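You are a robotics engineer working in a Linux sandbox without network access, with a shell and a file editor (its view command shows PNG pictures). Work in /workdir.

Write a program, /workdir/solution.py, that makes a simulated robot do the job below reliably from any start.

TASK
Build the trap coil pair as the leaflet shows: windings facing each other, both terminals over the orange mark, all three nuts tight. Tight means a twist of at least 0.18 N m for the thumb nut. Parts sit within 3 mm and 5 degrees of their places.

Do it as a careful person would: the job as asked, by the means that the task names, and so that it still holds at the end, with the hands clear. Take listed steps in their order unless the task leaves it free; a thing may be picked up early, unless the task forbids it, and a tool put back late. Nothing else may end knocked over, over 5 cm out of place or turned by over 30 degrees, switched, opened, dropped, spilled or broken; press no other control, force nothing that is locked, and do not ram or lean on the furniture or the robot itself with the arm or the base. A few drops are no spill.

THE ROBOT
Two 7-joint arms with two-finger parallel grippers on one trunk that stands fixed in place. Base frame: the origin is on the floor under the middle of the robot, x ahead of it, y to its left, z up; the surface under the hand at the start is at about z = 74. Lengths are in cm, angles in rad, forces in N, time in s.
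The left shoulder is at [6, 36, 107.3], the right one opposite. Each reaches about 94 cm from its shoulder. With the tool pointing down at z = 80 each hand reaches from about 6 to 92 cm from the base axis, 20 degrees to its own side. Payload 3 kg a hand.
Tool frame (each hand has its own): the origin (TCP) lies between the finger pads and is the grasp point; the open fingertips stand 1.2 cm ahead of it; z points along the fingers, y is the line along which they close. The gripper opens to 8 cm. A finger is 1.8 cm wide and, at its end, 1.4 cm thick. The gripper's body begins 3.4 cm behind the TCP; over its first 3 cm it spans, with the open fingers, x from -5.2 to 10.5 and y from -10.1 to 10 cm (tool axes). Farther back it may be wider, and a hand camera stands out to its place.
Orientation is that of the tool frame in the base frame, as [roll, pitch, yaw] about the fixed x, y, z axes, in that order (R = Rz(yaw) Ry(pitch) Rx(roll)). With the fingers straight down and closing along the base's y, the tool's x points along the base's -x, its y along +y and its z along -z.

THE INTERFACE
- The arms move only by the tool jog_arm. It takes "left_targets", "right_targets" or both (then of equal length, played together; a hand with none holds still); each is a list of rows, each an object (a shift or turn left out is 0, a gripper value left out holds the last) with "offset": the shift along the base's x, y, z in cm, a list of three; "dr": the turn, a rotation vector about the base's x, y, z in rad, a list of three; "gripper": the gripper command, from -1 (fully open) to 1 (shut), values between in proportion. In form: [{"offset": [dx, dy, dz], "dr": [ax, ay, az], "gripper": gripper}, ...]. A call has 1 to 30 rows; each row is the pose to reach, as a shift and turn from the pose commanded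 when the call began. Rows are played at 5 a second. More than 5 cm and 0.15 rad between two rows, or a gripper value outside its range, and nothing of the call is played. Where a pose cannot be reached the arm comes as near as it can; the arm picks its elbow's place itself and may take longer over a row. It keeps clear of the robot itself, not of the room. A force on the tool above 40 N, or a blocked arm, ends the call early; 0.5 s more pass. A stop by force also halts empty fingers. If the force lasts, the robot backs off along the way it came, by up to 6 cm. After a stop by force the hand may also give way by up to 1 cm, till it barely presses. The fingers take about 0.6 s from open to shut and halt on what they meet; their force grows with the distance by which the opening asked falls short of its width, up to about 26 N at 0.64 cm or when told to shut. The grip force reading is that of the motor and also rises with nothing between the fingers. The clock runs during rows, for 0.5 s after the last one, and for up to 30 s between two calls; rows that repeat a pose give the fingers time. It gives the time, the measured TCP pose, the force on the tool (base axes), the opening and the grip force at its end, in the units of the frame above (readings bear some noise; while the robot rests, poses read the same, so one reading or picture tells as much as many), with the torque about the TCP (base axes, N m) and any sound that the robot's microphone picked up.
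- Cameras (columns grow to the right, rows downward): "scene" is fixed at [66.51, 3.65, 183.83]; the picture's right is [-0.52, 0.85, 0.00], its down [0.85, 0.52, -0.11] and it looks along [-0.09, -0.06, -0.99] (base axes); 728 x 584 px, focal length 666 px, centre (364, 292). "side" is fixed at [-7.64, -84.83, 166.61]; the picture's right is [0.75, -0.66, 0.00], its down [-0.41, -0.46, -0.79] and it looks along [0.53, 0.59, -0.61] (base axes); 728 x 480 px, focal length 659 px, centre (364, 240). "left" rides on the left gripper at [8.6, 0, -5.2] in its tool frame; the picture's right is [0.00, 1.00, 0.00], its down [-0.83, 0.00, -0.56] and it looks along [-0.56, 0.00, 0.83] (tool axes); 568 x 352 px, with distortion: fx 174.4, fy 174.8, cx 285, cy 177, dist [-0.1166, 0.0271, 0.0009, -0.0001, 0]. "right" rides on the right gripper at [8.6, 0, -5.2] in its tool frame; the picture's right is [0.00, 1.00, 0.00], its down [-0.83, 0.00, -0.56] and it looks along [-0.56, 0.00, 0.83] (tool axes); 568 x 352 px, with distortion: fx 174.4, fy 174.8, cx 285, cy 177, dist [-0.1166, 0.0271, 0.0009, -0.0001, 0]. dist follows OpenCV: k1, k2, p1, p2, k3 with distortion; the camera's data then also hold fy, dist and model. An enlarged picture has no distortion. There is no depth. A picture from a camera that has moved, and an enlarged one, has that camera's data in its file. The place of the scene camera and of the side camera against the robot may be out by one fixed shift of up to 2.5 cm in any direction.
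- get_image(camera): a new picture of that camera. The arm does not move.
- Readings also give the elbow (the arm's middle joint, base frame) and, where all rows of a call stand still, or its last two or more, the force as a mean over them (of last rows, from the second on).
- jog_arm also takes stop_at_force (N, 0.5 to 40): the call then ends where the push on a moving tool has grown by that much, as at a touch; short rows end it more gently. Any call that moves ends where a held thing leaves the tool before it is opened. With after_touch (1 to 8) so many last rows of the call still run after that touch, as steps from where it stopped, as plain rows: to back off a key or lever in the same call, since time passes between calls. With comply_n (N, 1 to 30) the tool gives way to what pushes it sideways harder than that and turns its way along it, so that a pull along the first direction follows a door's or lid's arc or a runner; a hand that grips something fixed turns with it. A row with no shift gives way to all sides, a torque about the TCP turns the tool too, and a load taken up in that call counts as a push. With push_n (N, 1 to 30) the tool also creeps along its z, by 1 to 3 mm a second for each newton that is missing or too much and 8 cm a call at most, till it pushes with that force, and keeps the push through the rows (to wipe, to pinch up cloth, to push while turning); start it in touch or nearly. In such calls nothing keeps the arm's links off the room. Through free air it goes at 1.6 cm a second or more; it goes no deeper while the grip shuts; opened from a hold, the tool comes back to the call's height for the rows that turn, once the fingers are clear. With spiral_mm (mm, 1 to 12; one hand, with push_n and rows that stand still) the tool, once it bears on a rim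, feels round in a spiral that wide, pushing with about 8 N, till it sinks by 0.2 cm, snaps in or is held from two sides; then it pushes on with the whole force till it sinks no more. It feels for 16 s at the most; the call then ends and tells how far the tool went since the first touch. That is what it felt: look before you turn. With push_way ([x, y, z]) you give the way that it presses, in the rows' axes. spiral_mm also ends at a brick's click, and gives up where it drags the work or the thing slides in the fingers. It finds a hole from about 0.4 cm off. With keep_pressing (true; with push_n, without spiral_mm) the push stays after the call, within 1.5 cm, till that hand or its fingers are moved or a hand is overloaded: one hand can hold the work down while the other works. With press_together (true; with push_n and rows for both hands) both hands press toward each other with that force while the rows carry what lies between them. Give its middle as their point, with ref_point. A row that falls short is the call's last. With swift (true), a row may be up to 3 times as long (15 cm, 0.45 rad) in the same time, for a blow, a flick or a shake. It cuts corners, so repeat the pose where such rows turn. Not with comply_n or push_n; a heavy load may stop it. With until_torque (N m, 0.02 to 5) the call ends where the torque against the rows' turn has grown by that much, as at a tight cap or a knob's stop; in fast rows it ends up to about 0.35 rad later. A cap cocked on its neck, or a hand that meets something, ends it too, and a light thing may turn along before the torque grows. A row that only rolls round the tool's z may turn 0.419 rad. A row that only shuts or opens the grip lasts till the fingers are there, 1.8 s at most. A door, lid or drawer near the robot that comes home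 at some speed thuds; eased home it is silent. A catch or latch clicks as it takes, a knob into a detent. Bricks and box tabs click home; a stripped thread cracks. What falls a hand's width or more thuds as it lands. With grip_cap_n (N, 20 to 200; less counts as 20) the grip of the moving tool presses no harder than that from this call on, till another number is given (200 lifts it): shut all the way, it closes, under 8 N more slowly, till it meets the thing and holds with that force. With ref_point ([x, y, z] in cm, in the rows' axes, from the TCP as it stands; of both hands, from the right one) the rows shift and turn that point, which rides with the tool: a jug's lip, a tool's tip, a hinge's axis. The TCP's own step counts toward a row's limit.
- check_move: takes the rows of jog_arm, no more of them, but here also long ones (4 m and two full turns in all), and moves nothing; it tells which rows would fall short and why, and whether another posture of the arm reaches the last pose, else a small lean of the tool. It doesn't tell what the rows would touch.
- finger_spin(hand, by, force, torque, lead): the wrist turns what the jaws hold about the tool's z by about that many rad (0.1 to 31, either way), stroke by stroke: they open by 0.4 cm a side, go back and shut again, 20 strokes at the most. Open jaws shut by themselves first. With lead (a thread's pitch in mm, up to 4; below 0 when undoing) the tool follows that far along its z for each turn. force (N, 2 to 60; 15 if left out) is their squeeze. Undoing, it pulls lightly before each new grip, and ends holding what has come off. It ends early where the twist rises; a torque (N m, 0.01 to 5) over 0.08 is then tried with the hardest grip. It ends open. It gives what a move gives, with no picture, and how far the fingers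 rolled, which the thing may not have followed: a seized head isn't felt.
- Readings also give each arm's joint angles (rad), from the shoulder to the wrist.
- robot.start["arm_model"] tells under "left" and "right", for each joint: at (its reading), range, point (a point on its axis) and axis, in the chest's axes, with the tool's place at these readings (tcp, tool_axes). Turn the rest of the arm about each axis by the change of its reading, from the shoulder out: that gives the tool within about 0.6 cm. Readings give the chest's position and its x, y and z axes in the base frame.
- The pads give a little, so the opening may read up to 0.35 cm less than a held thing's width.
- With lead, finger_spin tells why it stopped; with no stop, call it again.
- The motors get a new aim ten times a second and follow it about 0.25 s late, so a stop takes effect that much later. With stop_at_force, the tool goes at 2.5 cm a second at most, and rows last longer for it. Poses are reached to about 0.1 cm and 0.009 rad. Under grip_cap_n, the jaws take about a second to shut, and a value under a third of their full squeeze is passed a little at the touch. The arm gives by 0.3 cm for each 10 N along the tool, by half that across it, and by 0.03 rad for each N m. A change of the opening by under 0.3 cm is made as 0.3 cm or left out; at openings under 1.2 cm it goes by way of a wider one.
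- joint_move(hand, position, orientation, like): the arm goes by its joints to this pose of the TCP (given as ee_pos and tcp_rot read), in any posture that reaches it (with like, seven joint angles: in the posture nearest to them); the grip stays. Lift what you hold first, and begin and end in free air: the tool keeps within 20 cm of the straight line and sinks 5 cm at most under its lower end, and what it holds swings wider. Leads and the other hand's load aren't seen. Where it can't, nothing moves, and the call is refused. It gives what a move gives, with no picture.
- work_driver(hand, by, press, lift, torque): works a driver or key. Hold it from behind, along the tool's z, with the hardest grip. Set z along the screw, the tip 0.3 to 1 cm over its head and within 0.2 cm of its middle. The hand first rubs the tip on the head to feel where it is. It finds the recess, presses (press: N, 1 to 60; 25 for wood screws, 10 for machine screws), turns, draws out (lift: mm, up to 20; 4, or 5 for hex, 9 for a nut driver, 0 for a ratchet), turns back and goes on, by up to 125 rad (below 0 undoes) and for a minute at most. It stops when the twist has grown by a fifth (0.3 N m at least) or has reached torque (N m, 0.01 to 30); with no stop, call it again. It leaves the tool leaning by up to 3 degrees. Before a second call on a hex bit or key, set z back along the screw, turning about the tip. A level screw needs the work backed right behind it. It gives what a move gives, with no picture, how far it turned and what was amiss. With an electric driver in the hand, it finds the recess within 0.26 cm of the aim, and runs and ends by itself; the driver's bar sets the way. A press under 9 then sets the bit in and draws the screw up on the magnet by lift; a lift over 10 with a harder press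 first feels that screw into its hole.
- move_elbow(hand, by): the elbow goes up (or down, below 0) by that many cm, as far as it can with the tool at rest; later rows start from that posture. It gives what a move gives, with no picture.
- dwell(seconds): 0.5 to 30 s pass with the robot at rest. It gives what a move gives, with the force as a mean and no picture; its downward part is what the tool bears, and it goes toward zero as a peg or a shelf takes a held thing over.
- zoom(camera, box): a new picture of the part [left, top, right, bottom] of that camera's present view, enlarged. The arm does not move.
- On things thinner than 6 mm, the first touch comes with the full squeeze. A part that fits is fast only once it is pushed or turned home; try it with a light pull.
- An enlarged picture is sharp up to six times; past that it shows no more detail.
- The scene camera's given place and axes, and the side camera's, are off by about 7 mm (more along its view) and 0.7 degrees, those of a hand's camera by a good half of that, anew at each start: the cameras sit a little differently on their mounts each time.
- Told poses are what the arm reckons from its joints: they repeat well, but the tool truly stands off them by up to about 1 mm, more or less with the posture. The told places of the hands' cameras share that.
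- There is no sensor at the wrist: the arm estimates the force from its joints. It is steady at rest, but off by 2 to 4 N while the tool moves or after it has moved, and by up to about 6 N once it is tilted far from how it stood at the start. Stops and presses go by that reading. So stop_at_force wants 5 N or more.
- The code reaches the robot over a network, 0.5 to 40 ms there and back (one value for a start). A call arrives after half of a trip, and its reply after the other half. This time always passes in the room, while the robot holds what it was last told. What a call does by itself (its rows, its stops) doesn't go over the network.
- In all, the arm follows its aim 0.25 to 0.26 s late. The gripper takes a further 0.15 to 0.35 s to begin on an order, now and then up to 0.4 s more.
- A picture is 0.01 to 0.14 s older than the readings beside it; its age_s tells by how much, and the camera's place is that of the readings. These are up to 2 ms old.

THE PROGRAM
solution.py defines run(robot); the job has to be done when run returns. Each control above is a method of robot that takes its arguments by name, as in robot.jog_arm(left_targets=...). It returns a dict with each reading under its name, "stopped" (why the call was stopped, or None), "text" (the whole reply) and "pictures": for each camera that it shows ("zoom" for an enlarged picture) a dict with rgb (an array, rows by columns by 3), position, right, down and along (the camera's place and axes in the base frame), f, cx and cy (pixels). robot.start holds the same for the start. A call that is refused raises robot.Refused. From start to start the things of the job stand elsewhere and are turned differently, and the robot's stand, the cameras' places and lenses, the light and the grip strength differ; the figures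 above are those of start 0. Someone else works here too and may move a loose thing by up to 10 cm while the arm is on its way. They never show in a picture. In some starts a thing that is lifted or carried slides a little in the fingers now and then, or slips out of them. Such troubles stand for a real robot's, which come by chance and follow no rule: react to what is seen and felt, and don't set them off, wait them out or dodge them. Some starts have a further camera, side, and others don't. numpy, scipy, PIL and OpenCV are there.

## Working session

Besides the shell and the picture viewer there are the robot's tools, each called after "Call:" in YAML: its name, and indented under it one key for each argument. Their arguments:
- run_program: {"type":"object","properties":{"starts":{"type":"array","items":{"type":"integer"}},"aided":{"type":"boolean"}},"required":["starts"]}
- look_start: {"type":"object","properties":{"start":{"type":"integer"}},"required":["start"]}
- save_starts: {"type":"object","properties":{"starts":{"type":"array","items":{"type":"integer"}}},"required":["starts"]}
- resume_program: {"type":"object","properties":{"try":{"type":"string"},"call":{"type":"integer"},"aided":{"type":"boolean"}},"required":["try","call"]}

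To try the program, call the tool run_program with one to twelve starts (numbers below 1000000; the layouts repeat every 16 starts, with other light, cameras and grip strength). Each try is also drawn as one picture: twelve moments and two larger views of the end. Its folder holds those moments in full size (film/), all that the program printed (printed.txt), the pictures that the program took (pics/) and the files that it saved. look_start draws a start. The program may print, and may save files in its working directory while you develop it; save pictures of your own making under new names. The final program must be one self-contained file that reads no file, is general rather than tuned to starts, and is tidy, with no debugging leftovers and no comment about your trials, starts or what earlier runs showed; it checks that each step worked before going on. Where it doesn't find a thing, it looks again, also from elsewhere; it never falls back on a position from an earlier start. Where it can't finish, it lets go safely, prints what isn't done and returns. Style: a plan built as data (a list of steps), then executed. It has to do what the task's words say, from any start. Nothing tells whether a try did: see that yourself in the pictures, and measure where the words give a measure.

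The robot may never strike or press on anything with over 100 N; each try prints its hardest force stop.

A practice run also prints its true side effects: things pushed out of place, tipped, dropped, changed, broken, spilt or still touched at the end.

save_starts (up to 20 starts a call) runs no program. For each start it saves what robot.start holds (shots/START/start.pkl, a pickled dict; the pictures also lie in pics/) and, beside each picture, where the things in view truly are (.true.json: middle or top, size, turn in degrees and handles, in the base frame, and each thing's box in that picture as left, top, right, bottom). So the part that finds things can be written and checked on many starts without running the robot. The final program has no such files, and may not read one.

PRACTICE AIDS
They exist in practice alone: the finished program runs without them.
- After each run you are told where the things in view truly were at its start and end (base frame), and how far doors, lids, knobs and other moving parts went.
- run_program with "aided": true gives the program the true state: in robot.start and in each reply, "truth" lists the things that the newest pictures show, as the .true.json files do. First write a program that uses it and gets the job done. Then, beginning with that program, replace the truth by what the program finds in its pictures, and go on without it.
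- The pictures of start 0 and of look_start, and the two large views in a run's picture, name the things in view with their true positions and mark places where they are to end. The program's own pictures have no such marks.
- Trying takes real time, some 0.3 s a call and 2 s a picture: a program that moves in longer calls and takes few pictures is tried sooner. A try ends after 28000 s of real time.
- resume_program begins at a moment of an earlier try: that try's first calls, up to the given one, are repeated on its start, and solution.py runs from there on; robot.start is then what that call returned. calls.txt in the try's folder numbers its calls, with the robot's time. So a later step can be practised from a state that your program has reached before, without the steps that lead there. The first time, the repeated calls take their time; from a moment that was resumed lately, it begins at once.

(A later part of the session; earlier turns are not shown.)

```bash
cd /workdir; cat parts/00_head.py parts/10_shapes.py
```

```text
"""Build the trap coil pair: lower coil, cell, three spacers, upper coil, three nuts.

Parts are found by fitting their known shapes to the camera pictures. Lengths are in cm,
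angles in rad, forces in N; a pose is a 4 x 4 matrix in the robot's base frame.
"""
import functools
import itertools
from collections import namedtuple
from dataclasses import dataclass

import cv2
import numpy as np
from scipy.spatial import ConvexHull, cKDTree
from scipy.spatial.transform import Rotation

TABLE = 74.0
UP = np.array([0.0, 0.0, 1.0])
DEG = np.pi / 180


# ---------------------------------------------------------------- poses

def pose(origin=(0, 0, 0), rotvec=(0, 0, 0)):
    T = np.eye(4)
    T[:3, :3] = cv2.Rodrigues(np.array(rotvec, float))[0]
    T[:3, 3] = origin
    return T


def shift(x=0.0, y=0.0, z=0.0):
    return pose((x, y, z))


def turn(x=0.0, y=0.0, z=0.0):
    return pose(rotvec=(x, y, z))


def inv(T):
    return np.linalg.inv(T)


def apply(T, points):
    return np.asarray(points, float) @ T[:3, :3].T + T[:3, 3]


def rotvec(T):
    return Rotation.from_matrix(T[:3, :3]).as_rotvec()


def wrap(angle):
    return (angle + np.pi) % (2 * np.pi) - np.pi


def unit(v):
    return v / np.maximum(np.linalg.norm(v, axis=-1, keepdims=True), 1e-9)


def around(radius, angles):
    return radius * np.stack([np.cos(angles), np.sin(angles)], -1)


def apart(A, B):
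    """Level distance between the origins of two poses."""
    return float(np.hypot(*(A[:2, 3] - B[:2, 3])))


def turned_by(A, B):
    """Angle of the turn between two poses."""
    return float(np.linalg.norm(rotvec(A @ inv(B))))


def between(a, b):
    """Angle between two directions."""
    return float(np.arccos(np.clip(unit(a) @ unit(b), -1, 1)))


# ---------------------------------------------------------------- shapes

def rectangle(x0, x1, y0, y1):
    return [(x0, y0), (x1, y0), (x1, y1), (x0, y1)]


def square(half):
    return rectangle(-half, half, -half, half)


def trace(outline, step):
    """Points and tangents along a circle (x, y, radius) or a polygon."""
    if np.ndim(outline) == 1:
        count = max(12, int(2 * np.pi * outline[2] / step))
        angles = np.arange(count) * 2 * np.pi / count
        return outline[:2] + around(outline[2], angles), around(1, angles + np.pi / 2)
    points, tangents = [], []
    for a, b in zip(outline, np.roll(outline, -1, 0)):
        count = max(1, round(np.linalg.norm(b - a) / step))
        points.append(a + (b - a) * (np.arange(count)[:, None] + 0.5) / count)
        tangents.append(np.tile(unit(b - a), (count, 1)))
    return np.vstack(points), np.vstack(tangents)


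def at_height(xy, z):
    return np.column_stack([xy, np.full(len(xy), float(z))])


def circle_span(start, way, circle, radius):
    """Where rays enter and leave an endless upright cylinder."""
    p, d = start[:, :2] - circle[:2], way[:, :2]
    a, b = (d * d).sum(1) + 1e-12, (p * d).sum(1)
    square_root = b * b - a * ((p * p).sum(1) - radius ** 2)
    root = np.where(square_root > 0, np.sqrt(np.abs(square_root)), -np.inf)
    return (-b - root) / a, (-b + root) / a


class Prism:
    """A circle or convex polygon drawn out from z0 to z1, with round holes through it.

    `edges` names those that show in pictures: bottom, top and sides.
    """

    def __init__(self, outline, z0, z1, colour=None, holes=(), edges="bts", step=0.6):
        self.z0, self.z1, self.colour, self.edges = z0, z1, colour, edges
        self.outline = np.array(outline, float)
        self.holes = [np.array(hole, float) for hole in holes]
        self.round = self.outline.ndim == 1
        self.planes = np.array([[0, 0, 1, -z1], [0, 0, -1, z0]], float)
        if not self.round:
            hull = ConvexHull(self.outline)
            self.outline = self.outline[hull.vertices]
            self.planes = np.vstack([self.planes, np.insert(hull.equations, 2, 0, 1)])
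        rims = [trace(line, step / 6) for line in [self.outline] + self.holes]
        self.rim, self.rim_way = (np.vstack(part) for part in zip(*rims))
        wall = np.vstack([trace(line, step)[0] for line in [self.outline] + self.holes])
        face = np.array(list(itertools.product(*(
            np.linspace(a, b, int((b - a) / step) + 4) for a, b in zip(wall.min(0), wall.max(0))))))
        face = face[self.flat_distance(face) < -0.1]
        levels = np.linspace(z0, z1, int((z1 - z0) / step) + 3)
        self.skin = np.vstack([at_height(face, z0), at_height(face, z1)]
                              + [at_height(wall, z) for z in levels[1:-1]])
        self.cloud = np.vstack([self.skin, at_height(wall, z0), at_height(wall, z1)])

    def flat_distance(self, xy):
        if self.round:
            distance = np.hypot(*(xy - self.outline[:2]).T) - self.outline[2]
        else:
            distance = (xy @ self.planes[2:, :2].T + self.planes[2:, 3]).max(1)
        for hole in self.holes:
            distance = np.maximum(distance, hole[2] - np.hypot(*(xy - hole[:2]).T))
        return distance

    def distance(self, points):
        flat = self.flat_distance(points[:, :2])
        tall = np.maximum(self.z0 - points[:, 2], points[:, 2] - self.z1)
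        return np.hypot(np.maximum(flat, 0), np.maximum(tall, 0)) + np.minimum(np.maximum(flat, tall), 0)

    def hides(self, points, eye, grow):
        way = eye - points
        slope = way @ self.planes[:, :3].T + 1e-12
        cut = (grow - points @ self.planes[:, :3].T - self.planes[:, 3]) / slope
        enter, leave = np.where(slope < 0, cut, 0).max(1), np.where(slope > 0, cut, 1).min(1)
        if self.round:
            a, b = circle_span(points, way, self.outline, self.outline[2] + grow)
            enter, leave = np.maximum(enter, a), np.minimum(leave, b)
        hit = leave > enter
        for hole in self.holes:
            a, b = circle_span(points, way, hole, hole[2] - grow)
            hit &= (a > enter) | (b < leave)
        return hit

    def contour(self, eye):
        """Points and tangents of the edges, with the sides as they stand out for this eye."""
        lines = [(at_height(self.rim, z), at_height(self.rim_way, 0))
                 for z, letter in ((self.z0, "b"), (self.z1, "t")) if letter in self.edges]
        feet = self.outline if len(self.outline) == 4 else []
        if self.round:
            towards = eye[:2] - self.outline[:2]
            spread = np.arccos(min(1, self.outline[2] / max(np.hypot(*towards), 1e-6)))
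            feet = self.outline[:2] + around(
                self.outline[2], np.arctan2(towards[1], towards[0]) + np.array([-spread, spread]))
        levels = np.arange(self.z0 + 0.1, self.z1 - 0.05, 0.1)
        if "s" in self.edges:
            lines += [(np.column_stack([np.tile(foot, (len(levels), 1)), levels]),
                       np.tile(UP, (len(levels), 1))) for foot in feet]
        return lines


class Shape:
    """A rigid body made of prisms and other shapes, each given alone or as (piece, pose)."""

    def __init__(self, *pieces):
        self.pieces = []
        for piece in pieces:
            piece, T = piece if isinstance(piece, tuple) else (piece, np.eye(4))
            inner = piece.pieces if isinstance(piece, Shape) else [(piece, np.eye(4), None)]
            self.pieces += [(prism, T @ L, inv(T @ L)) for prism, L, _ in inner]
        self.cloud = np.vstack([apply(T, prism.cloud) for prism, T, _ in self.pieces])
        self.middle = (self.cloud.min(0) + self.cloud.max(0)) / 2
        self.radius = float(np.linalg.norm(self.cloud - self.middle, axis=1).max())

    def distance(self, points):
        return np.min([prism.distance(apply(back, points)) for prism, _, back in self.pieces], 0)

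    def hides(self, points, eye, grow=-0.03):
        return np.any([prism.hides(apply(back, points), apply(back, eye), grow)
                       for prism, _, back in self.pieces], 0)

    def contour(self, eye):
        lines = [(apply(T, points), ways @ T[:3, :3].T) for prism, T, back in self.pieces
                 for points, ways in prism.contour(apply(back, eye))]
        points, ways = (np.vstack(part) for part in zip(*lines))
        seen = ~self.hides(points, eye)
        return points[seen], ways[seen]

    def skin(self, eye):
        """The visible surface, as {colour: points}."""
        patches = {}
        for prism, T, _ in self.pieces:
            if prism.colour:
                patches.setdefault(prism.colour, []).append(apply(T, prism.skin))
        patches = {colour: np.vstack(points) for colour, points in patches.items()}
        return {colour: points[~self.hides(points, eye)] for colour, points in patches.items()}


# Base and coil have their origin under the middle of the stud circle, with mark and terminal at -y.
STUD_ANGLES = np.array([90, 210, 330]) * DEG
STUDS = around(6.2, STUD_ANGLES)
PLATE_TOP, POCKET_FLOOR, STUD_TOP = 1.5, 0.9, 10.3
FLANGE, COIL_HEIGHT, BORE = 0.5, 1.8, 2.5
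SPACER_HEIGHT, CELL_HEIGHT, NUT_HEIGHT = 6.2, 5.6, 1.4
STACK_TOP = PLATE_TOP + 2 * FLANGE + SPACER_HEIGHT
STAND_TOP, PEGS = 0.8, (-4.8, 0.0, 4.8)

STUD = Shape(Prism((0, 0, 0.31), PLATE_TOP, STUD_TOP - 0.3, "brass", edges="s", step=0.4),
             Prism((0, 0, 0.17), STUD_TOP - 0.3, STUD_TOP, edges="t", step=0.3))
BASE = Shape(
    Prism([(x, y) for x, ys in ((7.3, (-7, 8)), (8, (-6.3, 7.3))) for x in (x, -x) for y in ys],
          0, PLATE_TOP, "pale", step=1.0),
    Prism(square(1.65), PLATE_TOP, PLATE_TOP, edges="t"),
    Prism(rectangle(-2, 2, -7, -6.4), PLATE_TOP, PLATE_TOP + 0.01, "red", edges="t"),
    *((STUD, shift(*stud)) for stud in STUDS))
COIL_OUTLINE = np.vstack([stud + around(1.0, angle + np.arange(-2, 3) * 30 * DEG)
                          for stud, angle in zip(STUDS, STUD_ANGLES)]
                         + [around(5.2, np.arange(24) * 15 * DEG), [(-1.2, -6.2), (1.2, -6.2)]])
COIL = Shape(
    Prism(COIL_OUTLINE, 0, FLANGE, "lime", [(0, 0, BORE)] + [(*stud, 0.34) for stud in STUDS]),
    Prism((0, 0, 4.79), FLANGE, COIL_HEIGHT - 0.1, "red", [(0, 0, 2.8)]),
    Prism((0, 0, 2.8), FLANGE, COIL_HEIGHT, None, [(0, 0, BORE)], edges="t"),
    Prism(rectangle(-1, 1, -6.1, -5.2), FLANGE, 1.5, "red"),
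    Prism(rectangle(-1, 1, -6.1, -5.2), -0.01, 0, "red", edges="b"))
TURNED_COIL = Shape((COIL, shift(z=COIL_HEIGHT) @ turn(y=np.pi)))
CELL = Shape(Prism(square(1.5), 0, 1.0, "glass"), Prism((0, 0, 0.8), 1.0, 1.4, edges=""),
             Prism(square(1.2), 1.4, CELL_HEIGHT, "glass"))
SPACER = Shape(Prism((0, 0, 0.79), 0, SPACER_HEIGHT, "pale", step=0.4))
NUT = Shape(Prism((0, 0, 0.85), 0, 0.5, "brass", [(0, 0, 0.33)], step=0.4),
            Prism((0, 0, 1.27), 0.5, NUT_HEIGHT, "brass", [(0, 0, 0.33)], step=0.4))
STAND = Shape(Prism(rectangle(-6.8, 6.8, -1.8, 1.8), 0, STAND_TOP, "dark"),
              *(Prism((x, 0, 0.25), STAND_TOP, 2.2, edges="") for x in PEGS))
# The leaflet has its origin at the middle of its lower edge and leans back along +x.
LEANING = pose((0, 0, 0.2), (0, -54 * DEG, 0))
LEAFLET = Shape((Prism(rectangle(0, 32.5, -21, 21), -0.3, 0, "pale", edges="t", step=1.5), LEANING))
LEAFLET_FOOT = Shape(
    *((Prism(rectangle(0.3, 4, *ys), -0.3, 0, "pale", step=0.9), LEANING) for ys in ((-21, -16), (16, 21))),
    *((Prism(rectangle(0.3, 4, *ys), -0.3, 0, "mat", step=0.9), LEANING) for ys in ((-24, -21), (21, 24))),
    Prism(rectangle(-2.5, -0.3, -21, 21), -0.1, 0, "mat", step=3.0))


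def slab(x, y, z):
    return Prism(rectangle(*x, *y), *z, edges="", step=2.0)


# The bench's shelf and the instruments beyond its tape, from the near right corner of its top.
FIXTURES = Shape(slab((50.5, 75), (-3, 110), (35, 39)), slab((27, 52), (69, 110), (0, 11)),
                 slab((52, 75), (66, 110), (0, 30)))


def fingers(opening):
    """Both fingers in the tool frame, each drawn in the y-z plane."""
    half = opening / 2
    pad = [(half, 1.2), (half + 1.35, 1.2), (half + 1.35, -0.6), (half, -0.6)]
    shank = [(half + 0.8, -0.6), (half + 1.4, -0.6), (half + 2.5, -2.3),
             (half + 2.5, -3.5), (half + 1.0, -3.5), (half + 1.0, -2.2)]
    across = pose(rotvec=unit(np.ones(3)) * 120 * DEG)
    return Shape(*((Prism(outline, -width, width, edges="", step=0.9), turn(z=side) @ across)
                   for outline, width in ((pad, 0.9), (shank, 1.05)) for side in (0, np.pi)))


PALM = Shape(slab((-1.7, 1.7), (-10.1, 10.1), (-5.0, -3.4)),
             Prism([(x, y) for w, h in ((2.0, 10.1), (2.7, 2.5)) for x in (w, -w) for y in (h, -h)],
                   -7.6, -4.4, edges="", step=2.0),
             Prism([(x, y) for w, h in ((2.2, 10.4), (3.2, 3.0)) for x in (w, -w) for y in (h, -h)],
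                   -12.6, -7.6, edges="", step=2.0))
HAND = Shape(PALM,
             slab((-5.3, -2.6), (-1.7, 1.7), (-8.7, -4.6)),
             (slab((-1.5, 1.5), (-1.6, 1.6), (-1.4, 1.4)), pose((9.5, 0, -6.8), (0, -34 * DEG, 0))),
             (slab((-3.8, 3.8), (-0.7, 0.7), (-0.7, 0.7)), pose((5.8, 0, -8.5), (0, -23 * DEG, 0))),
             Prism((0, 0, 9.5), -16.0, -11.5, edges="", step=3.0),
             Prism((0, 0, 5.5), -29.5, -16.0, edges="", step=3.0))
WRIST = Shape(Prism((0, 0, 6.0), -12.0, 12.0, edges="", step=3.0))
```

```bash
cd /workdir; cat parts/20_vision.py parts/30_kinds.py
```

```text
# ---------------------------------------------------------------- fitting shapes to pictures

def chroma(rgb):
    """log(R/G), log(B/G) and log G."""
    light = np.log(cv2.GaussianBlur(rgb.astype(np.float32), (0, 0), 0.7) + 6)
    return np.dstack([light[..., 0] - light[..., 1], light[..., 2] - light[..., 1], light[..., 1]])


def mat_colour(rgb):
    """The chroma of the green bench mat, which serves as a camera's white balance."""
    values = chroma(rgb)[::2, ::2].reshape(-1, 3)
    values = values[(values[:, 0] < -0.04) & (values[:, 1] < -0.08) & (values[:, 2] > 3.6)]
    mat = np.median(values, 0)
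    for _ in range(4):
        mat = np.median(values[np.hypot(*(values[:, :2] - mat[:2]).T) < 0.08], 0)
    return mat


def gradients(light):
    smooth = cv2.GaussianBlur(light, (0, 0), 0.7)
    return (cv2.Sobel(smooth, cv2.CV_32F, 1, 0, scale=0.125),
            cv2.Sobel(smooth, cv2.CV_32F, 0, 1, scale=0.125))


def sample(image, uv):
    uv = np.asarray(uv, np.float32)
    grid = uv if uv.ndim == 3 else uv[:, None]
    values = cv2.remap(image, grid[..., 0], grid[..., 1], cv2.INTER_LINEAR)
    return values if uv.ndim == 3 else values[:, 0]


# The shares of a shape's edges and colours that a picture bears out, and the share of it in sight.
Fit = namedtuple("Fit", "pose edges colour seen")
NO_FIT = Fit(None, 0.0, 0.0, 0.0)


def merit(fit):
    return fit.edges * (0.4 + 0.6 * fit.colour)


def camera_pose(picture):
    axes = np.column_stack([picture["right"], picture["down"], picture["along"]])
    return pose(picture["position"], Rotation.from_matrix(axes).as_rotvec())


class View:
    """One picture without distortion, with its camera's pose and what blocks its sight."""

    def __init__(self, picture, told, mount, mat, blockers=()):
        self.rgb, self.f, self.mat, self.blockers = picture["rgb"], picture["f"], mat, list(blockers)
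        self.centre = np.array([picture["cx"], picture["cy"]]) - 0.5
        self.size = np.array(self.rgb.shape[1::-1])
        self.told, self.camera = told, told @ mount
        self.light = np.log(self.rgb.astype(np.float32) + 25)
        self.gx, self.gy = gradients(self.light)
        self.noise = max(0.004, float(np.percentile(np.sqrt((self.gx ** 2 + self.gy ** 2).sum(2)), 35)))
        self.colours, self.way_maps = self.classify(), {}

    def classify(self):
        red, blue, bright = np.moveaxis(chroma(self.rgb) - self.mat - (0.21, 0.11, 0), 2, 0)
        hue, depth = np.degrees(np.arctan2(-blue, red)) % 360, np.hypot(red, blue)
        lilac = (hue > 235) & (depth < 0.4)
        masks = dict(red=(hue > 15) & (hue < 59) & (depth > 0.27),
                     brass=(hue > 58) & (hue < 92) & (depth > 0.38),
                     lime=(hue > 105) & (hue < 145) & (depth > 0.33),
                     mat=(hue > 132) & (hue < 180) & (depth > 0.15) & (depth < 0.34),
                     pale=((depth < 0.15) | (hue < 100) & (depth < 0.25)) & (bright > -0.5),
                     glass=((depth < 0.17) | lilac) & (bright > -0.6),
                     dark=((depth < 0.2) | lilac) & (bright < -0.05))
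        return {name: mask.astype(np.float32) for name, mask in masks.items()}

    @property
    def eye(self):
        return self.camera[:3, 3]

    def project(self, points):
        local = (points - self.eye) @ self.camera[:3, :3]
        return self.f * local[..., :2] / np.maximum(local[..., 2:], 1e-3) + self.centre

    def pixels_per_cm(self, point):
        return self.f / max(1.0, (point - self.eye) @ self.camera[:3, 2])

    def shows(self, points, others=()):
        """Which points lie in the picture, hidden neither by the hand nor by `others`."""
        uv = self.project(points)
        seen = ((uv > 3) & (uv < self.size - 4)).all(1)
        points = points + 0.2 * unit(self.eye - points)  # what a thing merely touches does not hide it
        for shape, T in self.blockers + list(others):
            back = inv(T)
            seen[seen] = ~shape.hides(apply(back, points[seen]), apply(back, self.eye), 0.06)
        return seen

    def share_shown(self, shape, T, others=()):
        return float(self.shows(apply(T, shape.cloud[::len(shape.cloud) // 300 + 1]), others).mean())

    def contour(self, shape, T, others, spacing):
        """Visible edge points and tangents in the shape's frame, about `spacing` pixels apart."""
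        points, ways = shape.contour(apply(inv(T), self.eye))
        cells = np.column_stack([self.project(apply(T, points)) // spacing, points // 0.45])
        keep = np.unique(cells, axis=0, return_index=True)[1]
        keep = keep[self.shows(apply(T, points[keep]), others)]
        return points[keep], ways[keep]

    def normals(self, points, ways):
        along = unit(self.project(points + 0.01 * ways) - self.project(points))
        return along[..., ::-1] * (1, -1)

    def way_map(self, level):
        """Direction of the edges (as a doubled angle) in the picture shrunk by 1.3 ** level."""
        if level not in self.way_maps:
            size = tuple(np.round(self.size / 1.3 ** level).astype(int).tolist())
            gx, gy = gradients(cv2.resize(self.light, size, interpolation=cv2.INTER_AREA))
            xx, yy, xy = (gx * gx).sum(2), (gy * gy).sum(2), (gx * gy).sum(2)
            weight = xx + yy + max(0.025, 2 * self.noise / 1.3 ** level) ** 2
            self.way_maps[level] = np.dstack([(xx - yy) / weight, 2 * xy / weight]), size / self.size
        return self.way_maps[level]

    def edge_offsets(self, points, ways, reach):
        """For each edge point: its normal, the pixels along that to the picture's edge, and a weight."""
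        normal = self.normals(points, ways)
        steps = np.arange(-np.ceil(2 * reach) - 1, np.ceil(2 * reach) + 2) / 2
        uv = self.project(points)[:, None] + normal[:, None] * steps[:, None]
        gx, gy = sample(self.gx, uv), sample(self.gy, uv)
        nx, ny = normal[:, 0, None, None], normal[:, 1, None, None]
        across = np.linalg.norm(gx * nx + gy * ny, axis=2)
        along = np.linalg.norm(gy * nx - gx * ny, axis=2)
        left, mid, right = across[:, :-2], across[:, 1:-1], across[:, 2:]
        peak = (mid >= left) & (mid > right) & (mid > 2.2 * self.noise) & (along[:, 1:-1] < 0.6 * mid)
        strength = peak * mid / (mid + 0.04)
        best = np.arange(len(mid)), (strength * np.exp(-(steps[1:-1] / reach) ** 2)).argmax(1)
        bend = np.minimum(left[best] - 2 * mid[best] + right[best], -1e-6)
        offset = steps[1:-1][best[1]] + np.clip(0.25 * (left[best] - right[best]) / bend, -0.3, 0.3)
        return normal, offset, strength[best]

    def slopes(self, points, normal, frame):
        """Pixels that edge points move along their normals per small shift and turn in `frame`."""
        local = (points - self.eye) @ self.camera[:3, :3]
        depth = local[:, 2:]
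        pull = np.hstack([normal, -(normal * local[:, :2]).sum(1, keepdims=True) / depth])
        pull = self.f / depth * pull @ self.camera[:3, :3].T
        return np.hstack([pull @ frame[:3, :3], np.cross(points - frame[:3, 3], pull) @ frame[:3, :3]])

    def judge(self, shape, T, others=()):
        points, ways = self.contour(shape, T, others, 4)
        if len(points) < 12:
            return NO_FIT
        slack = max(1.0, 0.04 * self.pixels_per_cm(apply(T, shape.middle)))
        _, offset, strength = self.edge_offsets(apply(T, points), ways @ T[:3, :3].T, slack + 0.5)
        shares = []
        for colour, skin in shape.skin(apply(inv(T), self.eye)).items():
            skin = apply(T, skin)
            skin = skin[self.shows(skin, others)]
            if len(skin) > 3:
                shares.append(sample(self.colours[colour], self.project(skin)).mean())
        return Fit(T, float(np.mean((strength > 0) & (np.abs(offset) < slack))),
                   float(np.mean(shares)) if shares else 0.0, self.share_shown(shape, T, others))

    def search(self, shape, T, frame, span, others, count):
        """The best poses on a grid within +-span (x, y, z, roll, pitch, yaw in `frame`), and its step."""
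        middle = apply(T, shape.middle)
        lever = shape.radius * 0.8 + np.linalg.norm(middle - frame[:3, 3])
        extent = span * np.repeat([1, lever], 3)
        step = max(0.08, 1.2 / self.pixels_per_cm(middle))
        while np.prod(2 * np.round(extent / step) + 1) > 12000:
            step *= 1.1
        way_map, scale = self.way_map(
            max(0, round(np.log(step * self.pixels_per_cm(middle) / 1.2) / np.log(1.3))))
        points, ways = self.contour(shape, T, others, 3 / scale[0])
        if len(points) < 12:
            return [], step
        thin = slice(None, None, len(points) // 200 + 1)
        local = inv(frame) @ T
        points, ways = apply(local, points[thin]), ways[thin] @ local[:3, :3].T
        axes = [np.linspace(-s, s, 2 * round(e / step) + 1) * (round(e / step) > 0)
                for s, e in zip(span, extent)]
        shifts, turns = (np.array(list(itertools.product(*half))) for half in (axes[:3], axes[3:]))
        scores = []
        for R in frame[:3, :3] @ Rotation.from_rotvec(turns).as_matrix():
            turned = points @ R.T + frame[:3, 3]
            nx, ny = self.normals(turned, ways @ R.T).T
            uv = self.project(turned + (shifts @ frame[:3, :3].T)[:, None])
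            found = sample(way_map, (uv + 0.5) * scale - 0.5)
            scores.append((found[..., 0] * (nx * nx - ny * ny) + found[..., 1] * 2 * nx * ny).mean(1))
        scores = np.concatenate(scores)
        moves = np.hstack([np.tile(shifts, (len(turns), 1)), np.repeat(turns, len(shifts), 0)])
        best, top = [], scores.max()
        while len(best) < count and scores.max() > 0.7 * top > 0:
            move = moves[scores.argmax()]
            best.append(frame @ pose(move[:3], move[3:]) @ local)
            scores[np.linalg.norm((moves - move) * np.repeat([1, lever], 3), axis=1) < 2.5 * step] = -1
        return best, step

    def refine(self, shape, T, frame, span, others, reach):
        """Slide and turn a shape, as far as `span` frees it, until its edges lie on the picture's."""
        free, total = span > 0, np.zeros(6)
        reach = max(2.0, reach * self.pixels_per_cm(apply(T, shape.middle)))
        for k, reach in enumerate(np.geomspace(reach, max(1.5, reach / 3), 7)):
            if k % 4 == 0:
                points, ways = self.contour(shape, T, others, 4)
                if len(points) < 12:
                    break
            world = apply(T, points)
            normal, offset, strength = self.edge_offsets(world, ways @ T[:3, :3].T, reach)
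            slopes, move = self.slopes(world, normal, frame)[:, free], np.zeros(6)
            stiffness = 4 / span[free] ** 2
            for _ in range(3):
                weight = strength / (1 + ((offset - slopes @ move[free]) / (0.35 * reach)) ** 2)
                move[free] = np.linalg.solve(slopes.T * weight @ slopes + np.diag(stiffness),
                                             slopes.T * weight @ offset - stiffness * total[free])
            total += move
            T = frame @ pose(move[:3], move[3:]) @ inv(frame) @ T
        return T

    def fit(self, shape, T, span, others=(), loose=0.0, frame=None, count=3):
        """The best fit of a shape near T: `span` is searched, `loose` may give while refining.

        Both are about the shape's middle, in the base's axes, unless a frame is given.
        """
        frame = pose(apply(T, shape.middle)) if frame is None else frame
        span = np.array(span, float)
        starts, step = self.search(shape, T, frame, span, others, count)
        fits = [self.judge(shape, self.refine(shape, S, frame, np.maximum(span, loose), others, 1.3 * step),
                           others) for S in starts]
        return max(fits, key=merit, default=NO_FIT)

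    def level_map(self, image, xs, ys, offset):
        """An image's values at the points (x, y, 0) + offset of an even grid."""
        grid = np.column_stack([(0, ys[1] - ys[0], 0), (xs[1] - xs[0], 0, 0),
                                (xs[0], ys[0], 0) + offset - self.eye])
        lens = np.array([[self.f, 0, self.centre[0]], [0, self.f, self.centre[1]], [0, 0, 1]])
        return cv2.warpPerspective(image, lens @ self.camera[:3, :3].T @ grid, (len(ys), len(xs)),
                                   flags=cv2.WARP_INVERSE_MAP | cv2.INTER_LINEAR)

    def uncovered(self, others):
        """A mask of the pixels that neither the hand nor `others` cover."""
        mask = np.ones(self.rgb.shape[:2], np.float32)
        for shape, T in self.blockers + list(others):
            for prism, L, _ in shape.pieces:
                uv = np.clip(self.project(apply(T @ L, prism.cloud)), -9999, 9999)
                cv2.fillConvexPoly(mask, cv2.convexHull(np.round(uv).astype(np.int32)), 0)
        return mask

    def spots(self, shape, poses, xs, ys, others, count):
        """Where on the bench a shape, in one of these poses, has its colours stand out in the picture."""
        uncovered, size = self.uncovered(others), min(shape.radius, 8)
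        eye, width = self.eye - (xs.mean(), ys.mean(), TABLE), int(3 * size / (xs[1] - xs[0])) | 1
        scores = []
        for T in poses:
            maps = []
            for colour, points in shape.skin(apply(inv(T), eye)).items():
                mask = self.colours[colour] * uncovered
                points = points[np.unique(points // (size / 6), axis=0, return_index=True)[1]]
                maps += [self.level_map(mask, xs, ys, point + TABLE * UP) for point in apply(T, points)]
            share = np.mean(maps, 0)
            scores.append(share - 0.7 * cv2.blur(share, (width, width)))
        score, which, found = np.max(scores, 0), np.argmax(scores, 0), []
        while len(found) < count and score.max() > 0.12:
            i, j = np.unravel_index(score.argmax(), score.shape)
            found.append(shift(xs[i], ys[j], TABLE) @ poses[which[i, j]])
            score[np.hypot(xs[:, None] - xs[i], ys - ys[j]) < min(shape.radius + 1, 4)] = 0
        return found

    def bench_corner(self):
        """The near right corner of the mat as a pose, or None where the picture lacks an edge."""
        xs, ys = np.arange(20, 90, 0.25), np.arange(-65, 45, 0.25)
        shown, mat = (self.level_map(image, xs, ys, TABLE * UP)
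                      for image in (self.uncovered(()), self.colours["mat"] * self.uncovered(())))
        corner = []
        for axis, values in ((1, xs), (0, ys)):
            area, lines = mat.sum(axis), shown.sum(axis)
            rise = np.convolve(area, [1] * 6 + [-1] * 6, "same")
            rise[np.convolve(lines < 0.5 * np.roll(lines, -8), np.ones(12), "same") > 0] = 0
            first = np.flatnonzero(rise > max(150, 0.5 * rise.max()))
            if not len(first) or area[:first[0] - 6].max(initial=0) > 0.3 * area.max():
                return None
            corner.append(values[first[0] + rise[first[0]:first[0] + 12].argmax()])
        return shift(*corner, TABLE)


def on_bench(T):
    return pose((*T[:2, 3], TABLE), (0, 0, np.arctan2(T[1, 0], T[0, 0])))


def fit_mount(views, poses, shape):
    """The mount of a camera under which a shape on the bench fits all its views, and the shape's pose.

    `poses` are where the shape seems to be in each view alone.
    """
    terms = np.vstack([np.hstack([-view.told[:3, :3], np.eye(3)[:, :2]]) for view in views])
    gaps = np.concatenate([T[:3, 3] - TABLE * UP for T in poses])
    *offset, x, y = np.linalg.lstsq(terms, gaps, rcond=None)[0]
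    mount, T = pose(offset), shift(x, y, TABLE) @ pose(rotvec=rotvec(on_bench(poses[0])))
    stiffness, total = 1 / np.array([0.6] * 3 + [0.008] * 3 + [1, 1, 0.1]) ** 2, np.zeros(9)
    for reach in (7, 5, 4, 3, 2.5, 2, 1.5, 1.5):
        rows, offsets, strengths = [], [], []
        frame = pose(T[:3, 3])
        for view in views:
            view.camera = view.told @ mount
            points, ways = view.contour(shape, T, (), 4)
            world = apply(T, points)
            normal, offset, strength = view.edge_offsets(world, ways @ T[:3, :3].T, reach)
            rows.append(np.hstack([-view.slopes(world, normal, view.camera),
                                   view.slopes(world, normal, frame)[:, [0, 1, 5]]]))
            offsets.append(offset)
            strengths.append(strength)
        slopes, offset, strength = np.vstack(rows), np.concatenate(offsets), np.concatenate(strengths)
        move = np.zeros(9)
        for _ in range(3):
            weight = 0.1 * strength / (1 + ((offset - slopes @ move) / (0.35 * reach)) ** 2)
            move = np.linalg.solve(slopes.T * weight @ slopes + np.diag(stiffness),
                                   slopes.T * weight @ offset - stiffness * total)
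        total += move
        mount = mount @ pose(move[:3], move[3:6])
        T = frame @ pose((*move[6:8], 0), (0, 0, move[8])) @ inv(frame) @ T
    for view in views:
        view.camera = view.told @ mount
    return mount, T


# ---------------------------------------------------------------- the things of the job

class Trouble(Exception):
    """A step did not go as planned."""


# One way to lie on the bench. Searches try the pose at `yaws` and let it turn by `play`;
# a part let go within `slack` of the pose tips into it by itself. All three are in degrees.
Rest = namedtuple("Rest", "pose yaws play slack", defaults=(np.eye(4), (0,), 0, 0))
# Where to pinch a part: the point between the pads, the line along which they close, their opening.
Pinch = namedtuple("Pinch", "point closing width")


def grounded(shape, T):
    """A shape's pose turned as T is, with its middle over the origin and its lowest point on the ground."""
    return shift(*-apply(T, shape.middle)[:2], -apply(T, shape.cloud)[:, 2].min()) @ T


def lying(shape, tilt=90):
    return Rest(grounded(shape, turn(y=tilt * DEG)), range(0, 360, 15), 12)


def axial(count):
    return [turn(z=2 * np.pi * k / count) for k in range(count)]


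def end_over_end(length):
    return shift(z=length) @ turn(y=np.pi)


def ring_pinches(radius, height, width, angles):
    return [Pinch((*around(radius, angle * DEG), height), (*around(1, angle * DEG), 0), width)
            for angle in angles]


def rod_pinches(length, width):
    """Across the top, across the middle, and from end to end."""
    return [Pinch((0, 0, length - 0.7), (0, 1, 0), width), Pinch((0, 0, length / 2), (0, 1, 0), width),
            Pinch((0, 0, length / 2), (0, 0, 1), length)]


@dataclass(frozen=True, eq=False)
class Kind:
    name: str
    shape: Shape
    rests: list  # the one from which it is mounted comes first
    count: int = 1
    sign: Shape = None  # the piece to look for by its colours, if not the whole shape
    symmetries: tuple = (np.eye(4),)
    pinches: tuple = ()
    floor: float = 0.25  # how far the fingertips stay above the part's foot
    entry: float = STUD_TOP  # height of its foot over the base's when it meets what guides it


BASE_KIND = Kind("base", BASE, [Rest(play=180)])
STAND_KIND = Kind("spacer stand", STAND, [Rest(yaws=range(0, 180, 10), play=10)])
LEAFLET_KIND = Kind("leaflet", LEAFLET, [Rest(yaws=range(-32, 33, 4), play=4)], sign=LEAFLET_FOOT)
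LOWER_COIL = Kind("lower coil", COIL, [Rest(play=180)], floor=FLANGE + 0.12,
                  pinches=ring_pinches(3.6, 1.2, 2.53, range(-64, 245, 4)))
UPPER_COIL = Kind("upper coil", TURNED_COIL, [Rest(play=180)], entry=STUD_TOP - COIL_HEIGHT + FLANGE,
                  pinches=ring_pinches(3.75, 1.3, 2.83, (30, 150)))
CELL_KIND = Kind("cell", CELL, [Rest(play=45), lying(CELL, 93.7)], symmetries=axial(4),
                 pinches=rod_pinches(CELL_HEIGHT, 2.37), entry=PLATE_TOP)
SPACER_KIND = Kind("spacer", SPACER, [Rest(), lying(SPACER)], 3, floor=0.15,
                   symmetries=axial(24) + [S @ end_over_end(SPACER_HEIGHT) for S in axial(24)],
                   pinches=rod_pinches(SPACER_HEIGHT, 1.52))
NUT_KIND = Kind("nut", NUT, [Rest(slack=27), Rest(lying(NUT).pose, play=180, slack=17),
                             Rest(end_over_end(NUT_HEIGHT))], 3, floor=0.18,
                symmetries=axial(24), pinches=[Pinch((0, 0, 0.95), (0, 1, 0), 2.5)])
COILS = [UPPER_COIL, LOWER_COIL]
KINDS = [LEAFLET_KIND, BASE_KIND, UPPER_COIL, LOWER_COIL, STAND_KIND, SPACER_KIND, NUT_KIND, CELL_KIND]


@dataclass(eq=False)
class Thing:
    kind: Kind
    pose: np.ndarray
    shape: Shape
    doubted: bool = False  # a hand's camera missed it, so it has to be found anew

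    @property
    def body(self):
        return self.shape, self.pose

    @property
    def shows_yaw(self):
        return abs(self.pose[2, 2]) < 0.5 or self.kind.rests[0].play > 0

    def look_alikes(self):
        """The other ways to lie that could pass for this one from afar, each as (pose, play)."""
        foot = shift(*apply(self.pose, self.shape.middle)[:2], apply(self.pose, self.shape.cloud)[:, 2].min())
        return [(foot @ rest.pose, rest.play * DEG) for rest in self.kind.rests
                if len(rest.yaws) == 1 and abs(rest.pose[2, 2] - self.pose[2, 2]) > 0.5]


@dataclass(eq=False)
class Hold:
    kind: Kind
    pose: np.ndarray  # of the part, in the tool frame
    width: float
    seen: np.ndarray = None  # that pose as the hand's camera makes it out
```

```bash
cd /workdir; cat parts/40_robot.py parts/50_bench.py
```

```text
# ---------------------------------------------------------------- arms and cameras

DOWN = turn(x=np.pi)
REACH, ROLL_RANGE = 71.3, 150 * DEG
ROW_SHIFT, ROW_TURN = 4.0, 0.135
HOME_JOINTS = [-0.16, -0.52, -0.27, 2.65, -0.16, 1.0, -0.31]


def raised(T, height):
    return shift(z=height) @ T


def lean_of(T):
    return between(T[:3, 2], -UP)


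def tool_pose(coordinates):
    x, y, z, lean_x, lean_y, yaw = coordinates
    return pose((x, y, z), (lean_x, lean_y, 0)) @ turn(z=yaw) @ DOWN


@functools.lru_cache(maxsize=None)
def fingers_at(millimetres):
    return fingers(millimetres / 10)


class Arm:
    def __init__(self, robot, side):
        self.robot, self.side, self.sign = robot, side, 1 if side == "left" else -1
        self.shoulder = np.add(robot.start["chest position"], robot.start["arm_model"][side]["point"][0])
        self.home = tool_pose((40, 52 * self.sign, TABLE + 30, 0, 0, np.pi))
        self.hold = None
        self.read(robot.start)

    def read(self, reply):
        angles = reply[f"{self.side}_tcp_rot"]
        self.tool = pose(reply[f"{self.side}_ee_pos"], Rotation.from_euler("xyz", angles).as_rotvec())
        self.opening, self.joints = reply[f"{self.side}_opening"], reply[f"{self.side}_joint angles"]
        self.stopped = reply["stopped"] or ""
        if self.hold and ("left the tool" in self.stopped or self.opening < 0.5 * self.hold.width):
            name, self.hold = self.hold.kind.name, None
            raise Trouble(f"the {name} slipped out of the {self.side} hand")

    def middle_yaw(self, T):
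        """The tool's yaw at which the wrist's roll is in the middle of its range."""
        out = T[:3, 3] - 20.7 * T[:3, 2] - self.shoulder
        return np.arctan2(out[1], out[0]) + np.pi - self.sign * np.pi / 4

    def coordinates(self, T):
        """Place, lean and yaw of a tool pose; straight lines in these keep the wrist within its range."""
        x, z = T[:3, 0], T[:3, 2]
        lean = unit(np.array([z[1], -z[0]])) * lean_of(T)
        level = x[:2] + z[:2] * x[2] / (1 - z[2] + 1e-9)
        middle = self.middle_yaw(T)
        return np.array([*T[:3, 3], *lean, middle + wrap(np.arctan2(level[1], level[0]) - middle)])

    def wrist(self, T):
        """The pose of the wrist's hinge, with z along its axis."""
        way, W = T[:3, 2], np.eye(4)
        out = T[:3, 3] - 20.7 * way - self.shoulder
        ahead = unit(out - (out @ way) * way)
        W[:3] = np.column_stack([ahead, way, np.cross(ahead, way), self.shoulder + out - 8.8 * ahead])
        return W

    def stretch(self, T):
        return np.linalg.norm(self.wrist(T)[:3, 3] - self.shoulder)

    def overreaches(self, T):
        return not 24 < self.stretch(T) < REACH + 0.3

    def strain(self, T):
        """How awkward a tool pose is for this arm; infinite where it is out of reach."""
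        lean = lean_of(T)
        if lean > 56 * DEG or not 26 < (stretch := self.stretch(T)) < REACH:
            return np.inf
        roll = abs(self.coordinates(T)[5] - self.middle_yaw(T)) / (ROLL_RANGE - 0.4 * lean)
        if roll > 1:
            return np.inf
        across = max(0, -self.sign * T[1, 3] - 5) / 12
        return (max(0, stretch - 62) / 9) ** 2 + roll ** 4 + (lean / (22 * DEG)) ** 2 + across ** 2

    def targets(self, poses):
        """Rows for these poses; their turns count on past half a circle."""
        rows, last = [], np.zeros(3)
        for T in poses:
            way = rotvec(T @ inv(self.tool))
            last = min(way, way - 2 * np.pi * unit(way), key=lambda way: np.linalg.norm(way - last))
            rows.append(dict(offset=(T[:3, 3] - self.tool[:3, 3]).tolist(), dr=last.tolist()))
        return rows

    def reaches(self, *poses):
        """The robot's own word on whether it can go through these poses, one after the other."""
        points = [self.coordinates(T) for T in (self.tool, *poses)]
        rows = self.targets(tool_pose(point) for a, b in zip(points, points[1:])
                            for point in np.linspace(a, b, 7)[1:])
        return "fall short" not in self.robot.check_move(**{f"{self.side}_targets": rows})["text"]

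    def jog(self, rows, **options):
        self.read(self.robot.jog_arm(**{f"{self.side}_targets": rows}, **options))

    def glide(self, T, step, **options):
        """Play a straight line in tool coordinates, easing in and out, until it ends or is stopped."""
        for _ in range(5):
            here = self.coordinates(self.tool)
            way = self.coordinates(T) - here
            count = max(np.linalg.norm(way[:3]) / step, (np.hypot(*way[3:5]) + abs(way[5])) / ROW_TURN, 0.1)
            calls = np.ceil(count / 21)
            shares = np.cumsum([0.3, 0.7] + [1] * max(0, int(np.ceil(count / calls)) - 2) + [0.7, 0.3, 0])
            self.jog(self.targets(tool_pose(here + way / calls * share) for share in shares / shares[-1]),
                     **options)
            if self.stopped or calls == 1:
                return

    def move(self, T, step=ROW_SHIFT, **options):
        """Go straight to a pose, `step` cm in a row."""
        for _ in range(2):
            self.glide(T, step, **options)
            if self.stopped:
                raise Trouble(f"the {self.side} arm was stopped: {self.stopped}")
            if np.linalg.norm(self.tool[:3, 3] - T[:3, 3]) < 0.5 and turned_by(self.tool, T) < 0.04:
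                return
        raise Trouble(f"the {self.side} arm did not reach its pose")

    def feel_down(self, height, force, step=0.4, **options):
        """Lower the tool to a height at most, and tell whether a touch stopped it."""
        self.glide(raised(self.tool, height - self.tool[2, 3]), step, stop_at_force=force, **options)
        return bool(self.stopped)

    def settle(self, T, tip=(0, 0, 0)):
        """Correct the pose until the point `tip` of the tool frame is where T puts it."""
        for _ in range(3):
            if np.hypot(*(apply(T, tip) - apply(self.tool, tip))[:2]) < 0.04 and turned_by(self.tool, T) < 0.006:
                break
            self.jog(self.targets([T, T]))

    def straighten(self):
        """With the hand at home, undo the drift of the elbow, which would bring joints to their limits."""
        if np.abs(np.subtract(self.joints, HOME_JOINTS)).max() > 0.2:
            self.read(self.robot.joint_move(hand=self.side, position=self.home[:3, 3].tolist(),
                                            orientation=[np.pi, 0, np.pi], like=HOME_JOINTS))

    def set_opening(self, width):
        self.jog([dict(gripper=float(np.clip(1 - width / 4, -1, 1)))] * 2)

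    def fingers(self, opening=None):
        return fingers_at(round(10 * (self.opening if opening is None else opening)))

    def bodies(self, T, opening=None, hold=None):
        """What moves with the tool, as a list of (shape, pose)."""
        load = [(hold.kind.shape, T @ hold.pose)] if hold else []
        return [(HAND, T), (WRIST, self.wrist(T)), (self.fingers(opening), T)] + load

    def load(self):
        return self.bodies(self.tool, hold=self.hold)[3:]


class Camera:
    def __init__(self, robot, name, arm=None):
        self.robot, self.name, self.arm = robot, name, arm
        self.lens = robot.start["pictures"][name]
        self.size = np.array(self.lens["rgb"].shape[1::-1], float)
        self.mat = mat_colour(self.lens["rgb"])
        self.seat = inv(arm.tool) @ camera_pose(self.lens) if arm else camera_pose(self.lens)
        self.mount = np.eye(4)  # the true camera in the frame of the told one

    def told(self):
        """The camera's pose; that of a hand's camera goes by the arm's readings, as its moves do."""
        return self.arm.tool @ self.seat if self.arm else self.seat

    def box(self, points, margin):
        """The part of the picture that holds these points and `margin` cm round them."""
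        lens, size = self.lens, self.size
        local = apply(inv(self.told() @ self.mount), points)
        local[:, 2] = np.maximum(local[:, 2], 2.0)
        matrix = np.array([[lens["f"], 0, lens["cx"]], [0, lens.get("fy", lens["f"]), lens["cy"]], [0, 0, 1]])
        uv = cv2.projectPoints(local, np.zeros(3), np.zeros(3), matrix,
                               np.array(lens.get("dist", np.zeros(5)), float))[0][:, 0]
        scale = lens["f"] / local[:, 2].mean()
        low, high = np.clip(uv.min(0) - margin * scale, 0, size), np.clip(uv.max(0) + margin * scale, 0, size)
        half = size / 2 * np.clip(((high - low) / size).max(), max(1 / 5, scale / 50), 1)
        middle = np.clip((low + high) / 2, half, size - half)
        return [*(middle - half), *(middle + half)]

    def view(self, shape=None, T=None, margin=2.0):
        """A new picture: of everything in sight, or enlarged on a shape."""
        box = [0, 0, *self.size] if shape is None else self.box(apply(T, shape.cloud), margin)
        picture = self.robot.zoom(camera=self.name, box=[float(edge) for edge in box])["pictures"]["zoom"]
        hand = [(self.arm.fingers(), self.arm.tool), (PALM, self.arm.tool)] if self.arm else []
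        return View(picture, self.told(), self.mount, self.mat, hand)


# ---------------------------------------------------------------- what stands where, and ways past it

LEVEL = TABLE + 12.0  # fingertips and loads travel at this height, over the tallest part
LEANS = np.array([0] + [way * lean for lean in (10, 17, 24, 31, 39, 46, 51) for way in (1, -1)]) * DEG
PAD = 0.9  # half the side of a finger's pad
AMPLE, SNUG = 1.5, 0.9  # the gaps wished for: to things at large, and to the thing worked on


class Bench:
    """The things on the bench, as far as the cameras have shown them."""

    def __init__(self, corner=None, things=()):
        self.corner, self.things = corner, list(things)
        self.seated = {}  # name of a seat: (kind, pose in the base's frame)

    def of(self, kind):
        return [thing for thing in self.things if thing.kind is kind]

    @property
    def base(self):
        return self.of(BASE_KIND)[0]

    def missing(self, kind):
        return kind.count - len(self.of(kind)) - sum(seated is kind for seated, _ in self.seated.values())

    def assembly(self, but=None):
        """The shape of the base with the parts on it."""
        return Shape(BASE, *((kind.shape, T) for name, (kind, T) in self.seated.items() if name != but))

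    def seat(self, name, kind, T):
        self.seated[name] = kind, T
        self.base.shape = self.assembly()

    def bodies(self, *without):
        return [(FIXTURES, self.corner)] + [thing.body for thing in self.things if thing not in without]

    def without(self, *parts):
        return Bench(self.corner, [thing for thing in self.things if thing not in parts])

    def lies_on_base(self, part):
        return self.base.shape.distance(apply(inv(self.base.pose) @ part.pose, part.shape.cloud)).min() < 0.3

    def has_room(self, shape, T):
        """Whether a shape at this pose stays out of the things already known."""
        points = apply(T, shape.cloud[::len(shape.cloud) // 200 + 1])
        return all((other.distance(apply(inv(P), points)) < -0.25).mean() < 0.1 for other, P in self.bodies())

    def free_spots(self):
        """Up to three places on the mat with room all round, the best first."""
        spots = self.corner[:2, 3] + list(itertools.product(range(9, 34, 2), range(11, 56, 2)))
        taken = np.vstack([apply(T, shape.cloud[::5]) for shape, T in self.bodies()])
        room = cKDTree(taken[taken[:, 2] < LEVEL, :2]).query(spots)[0]
        worth, found = np.minimum(room, 15) - 0.1 * np.hypot(*(spots - (52, 0)).T), []
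        while len(found) < 3 and (not found or worth.max() > 7):
            found.append(spots[worth.argmax()])
            worth[np.hypot(*(spots - found[-1]).T) < 14] = -np.inf
        return [shift(*spot, TABLE) for spot in found]


class Obstacles:
    def __init__(self, bodies):
        self.large = [(shape, inv(T)) for shape, T in bodies if shape.radius > 15]
        self.small = [apply(T, shape.cloud) for shape, T in bodies if shape.radius <= 15]

    def gaps(self, bodies):
        """The distance from each obstacle to the nearest of these bodies, up to a little over AMPLE."""
        gaps = np.full(len(self.large) + len(self.small), AMPLE + 0.5)
        for shape, T in bodies:
            cloud, back = apply(T, shape.cloud), inv(T)
            low, high = cloud.min(0) - AMPLE, cloud.max(0) + AMPLE
            near = [points[((points > low) & (points < high)).all(1)] for points in self.small]
            gaps = np.minimum(gaps, [large.distance(apply(L, cloud)).min() for large, L in self.large]
                              + [shape.distance(apply(back, points)).min() if len(points) else np.inf
                                 for points in near])
        return gaps


def lowest(bodies):
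    return min(apply(T, shape.cloud)[:, 2].min() for shape, T in bodies)


def at_level(arm, T, hold=None):
    """The pose straight above T from which hand and load clear everything loose."""
    return raised(T, max(0.0, LEVEL - lowest(arm.bodies(T, hold=hold))))


class Site:
    """What stands round a place where a hand is to go down; `worked` is measured on the spot."""

    def __init__(self, bench, *worked):
        self.worked = Obstacles([thing.body for thing in worked])
        self.others = Obstacles(bench.bodies(*worked))

    def cost(self, arm, T, opening, hold=None):
        """How tight the way straight up from T is; infinite where it is blocked."""
        hand, wrist, tips = (lowest([body]) - TABLE for body in arm.bodies(T, opening))
        top = at_level(arm, T, hold)
        if min(hand, wrist) < 0.4 or tips < 0.05 or np.isinf(arm.strain(top)):
            return np.inf
        rise, worst = top[2, 3] - T[2, 3], 0.0
        for height in [h for h in (0, 1.5, 3, 5, 7.5) if h < rise] + [rise]:
            bodies = arm.bodies(raised(T, height), opening)
            close, wide = self.worked.gaps(bodies), self.others.gaps(bodies)
            if close.min(initial=1) < 0.12 or wide.min() < 0.4:
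                return np.inf
            lacks = np.concatenate([1.5 * (SNUG - close), AMPLE - wide, [AMPLE - min(hand, wrist)]])
            worst = max(worst, (np.maximum(0, lacks) ** 2).sum())
        return 3 * worst


class Target:
    """Where a part is to go: a list of (cost, pose) that would do, and the site round them."""

    def __init__(self, site, places, lean=np.pi):
        self.site, self.places, self.lean = site, places, lean

    def best(self, arm, hold, limit=np.inf):
        """The cheapest of the places for a part held like this, as (cost, pose or None)."""
        goals, best = [place @ inv(hold.pose) for _, place in self.places], (limit, None)
        for cost, k in sorted((cost + arm.strain(goals[k]), k) for k, (cost, _) in enumerate(self.places)):
            if cost >= best[0]:
                break
            if lean_of(goals[k]) < self.lean:
                cost += self.site.cost(arm, goals[k], hold.width + 1.1, hold)
                if cost < best[0] and arm.reaches(at_level(arm, goals[k], hold), goals[k]):
                    best = cost, self.places[k][1]
        return best if best[1] is not None else (np.inf, None)


def seat_target(bench, kind, seat):
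    places = [(0.0, bench.base.pose @ seat @ S) for S in kind.symmetries]
    return Target(Site(bench, bench.base), places, lean=33 * DEG)


def bench_target(bench, kind, rest, onward=lambda place: 0.0):
    """A target for letting a part come to a rest on a free spot; `onward` prices what follows from there."""
    tilts = {-rest.slack * DEG, 0.0, rest.slack * DEG}
    poses = [(abs(tilt), grounded(kind.shape, turn(y=tilt) @ rest.pose @ S))
             for tilt in tilts for S in kind.symmetries]
    frames = [spot @ S for spot in bench.free_spots() for S in axial(8)]
    costs = [onward(frame @ rest.pose) for frame in frames]
    return Target(Site(bench), [(cost + 10 * tilt, frame @ T) for cost, frame in zip(costs, frames)
                                for tilt, T in poses if np.isfinite(cost)])


def grasps(part):
    """The tool poses in which the fingers can hold a part as it lies, each with its hold."""
    kind, foot, found = part.kind, lowest([part.body]), {}
    for way, S, pinch in itertools.product((1, -1), kind.symmetries, kind.pinches):
        P = part.pose @ S
        point, closing = apply(P, pinch.point), way * P[:3, :3] @ pinch.closing
        upright = pose(point) @ turn(z=np.arctan2(closing[0], -closing[1])) @ DOWN
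        if abs(closing[2]) < 0.13 and point[2] > apply(P, kind.shape.middle)[2] - 1:
            found.setdefault(style_of(upright), (upright, P, pinch.width))
    for (upright, P, width), lean in itertools.product(found.values(), LEANS):
        sine, cosine = abs(np.sin(lean)), np.cos(lean)
        lift = max(0.0, foot + kind.floor + PAD * (sine + cosine) - upright[2, 3])
        if lift * max(sine, cosine) < PAD - 0.1:
            T = raised(upright, lift) @ turn(y=lean) @ shift(z=PAD - 1.2)
            yield T, Hold(kind, inv(T) @ P, width)


def style_of(T):
    return tuple(np.round(T[:3].ravel() + 0.013, 1))


Move = namedtuple("Move", "cost arm part grasp hold")


def pick_site(bench, part):
    return Site(bench, part, bench.base) if bench.lies_on_base(part) else Site(bench, part)


def best_move(bench, arms, part, target):
    """Which hand takes a part in which way, so that it can also put it on the target."""
    options = sorted((Move(arm.strain(T), arm, part, T, hold) for T, hold in grasps(part) for arm in arms),
                     key=lambda move: move.cost)
    site, best, onward = pick_site(bench, part), Move(np.inf, *[None] * 4), {}
    for cost, arm, _, T, hold in options:
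        if cost >= best.cost:
            break
        style = arm, style_of(hold.pose)
        if style not in onward:
            onward[style] = target.best(arm, hold, best.cost - cost)
        cost, place = cost + onward[style][0], onward[style][1]
        if cost < best.cost:
            cost += site.cost(arm, T, hold.width + 1.5, hold)
        if cost < best.cost:
            top, goal = at_level(arm, T, hold), place @ inv(hold.pose)
            if arm.reaches(top, T, top, at_level(arm, goal, hold), goal):
                best = Move(cost, arm, part, T, hold)
    return best


def leg_gap(arm, A, B, obstacles):
    """The least gap along the straight way between two poses; below zero where it leaves the arm's reach."""
    a, b = arm.coordinates(A), arm.coordinates(B)
    count = int(max(np.linalg.norm((b - a)[:3]) / 2.5, np.linalg.norm((b - a)[3:]) / 0.2)) + 2
    gap = np.inf
    for k, T in enumerate(map(tool_pose, np.linspace(a, b, count))):
        if 0 < k < count - 1 and arm.overreaches(T):
            return -1.0
        gap = min(gap, obstacles.gaps(arm.bodies(T, hold=arm.hold)).min())
        if gap < 0:
            break
    return gap


def route(arm, goal, obstacles):
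    """Poses that lead up from where the tool is and over everything to the level above a goal."""
    start, end = (at_level(arm, T, arm.hold) for T in (arm.tool, goal))
    needed = min(1.0, *(0.9 * obstacles.gaps(arm.bodies(T, hold=arm.hold)).min() for T in (start, end)))
    for back, forth, lift in sorted(itertools.product((0, 7, 15), (0, 7, 15), (0, 4)), key=sum):
        poses = [start, shift(-back, 0, lift) @ start, shift(-forth, 0, lift) @ end, end]
        if all(leg_gap(arm, A, B, obstacles) >= needed for A, B in zip(poses, poses[1:])):
            return [B for A, B in zip([arm.tool] + poses, poses) if not np.allclose(A, B, atol=0.02)]
    raise Trouble(f"there is no free way for the {arm.side} hand")
```

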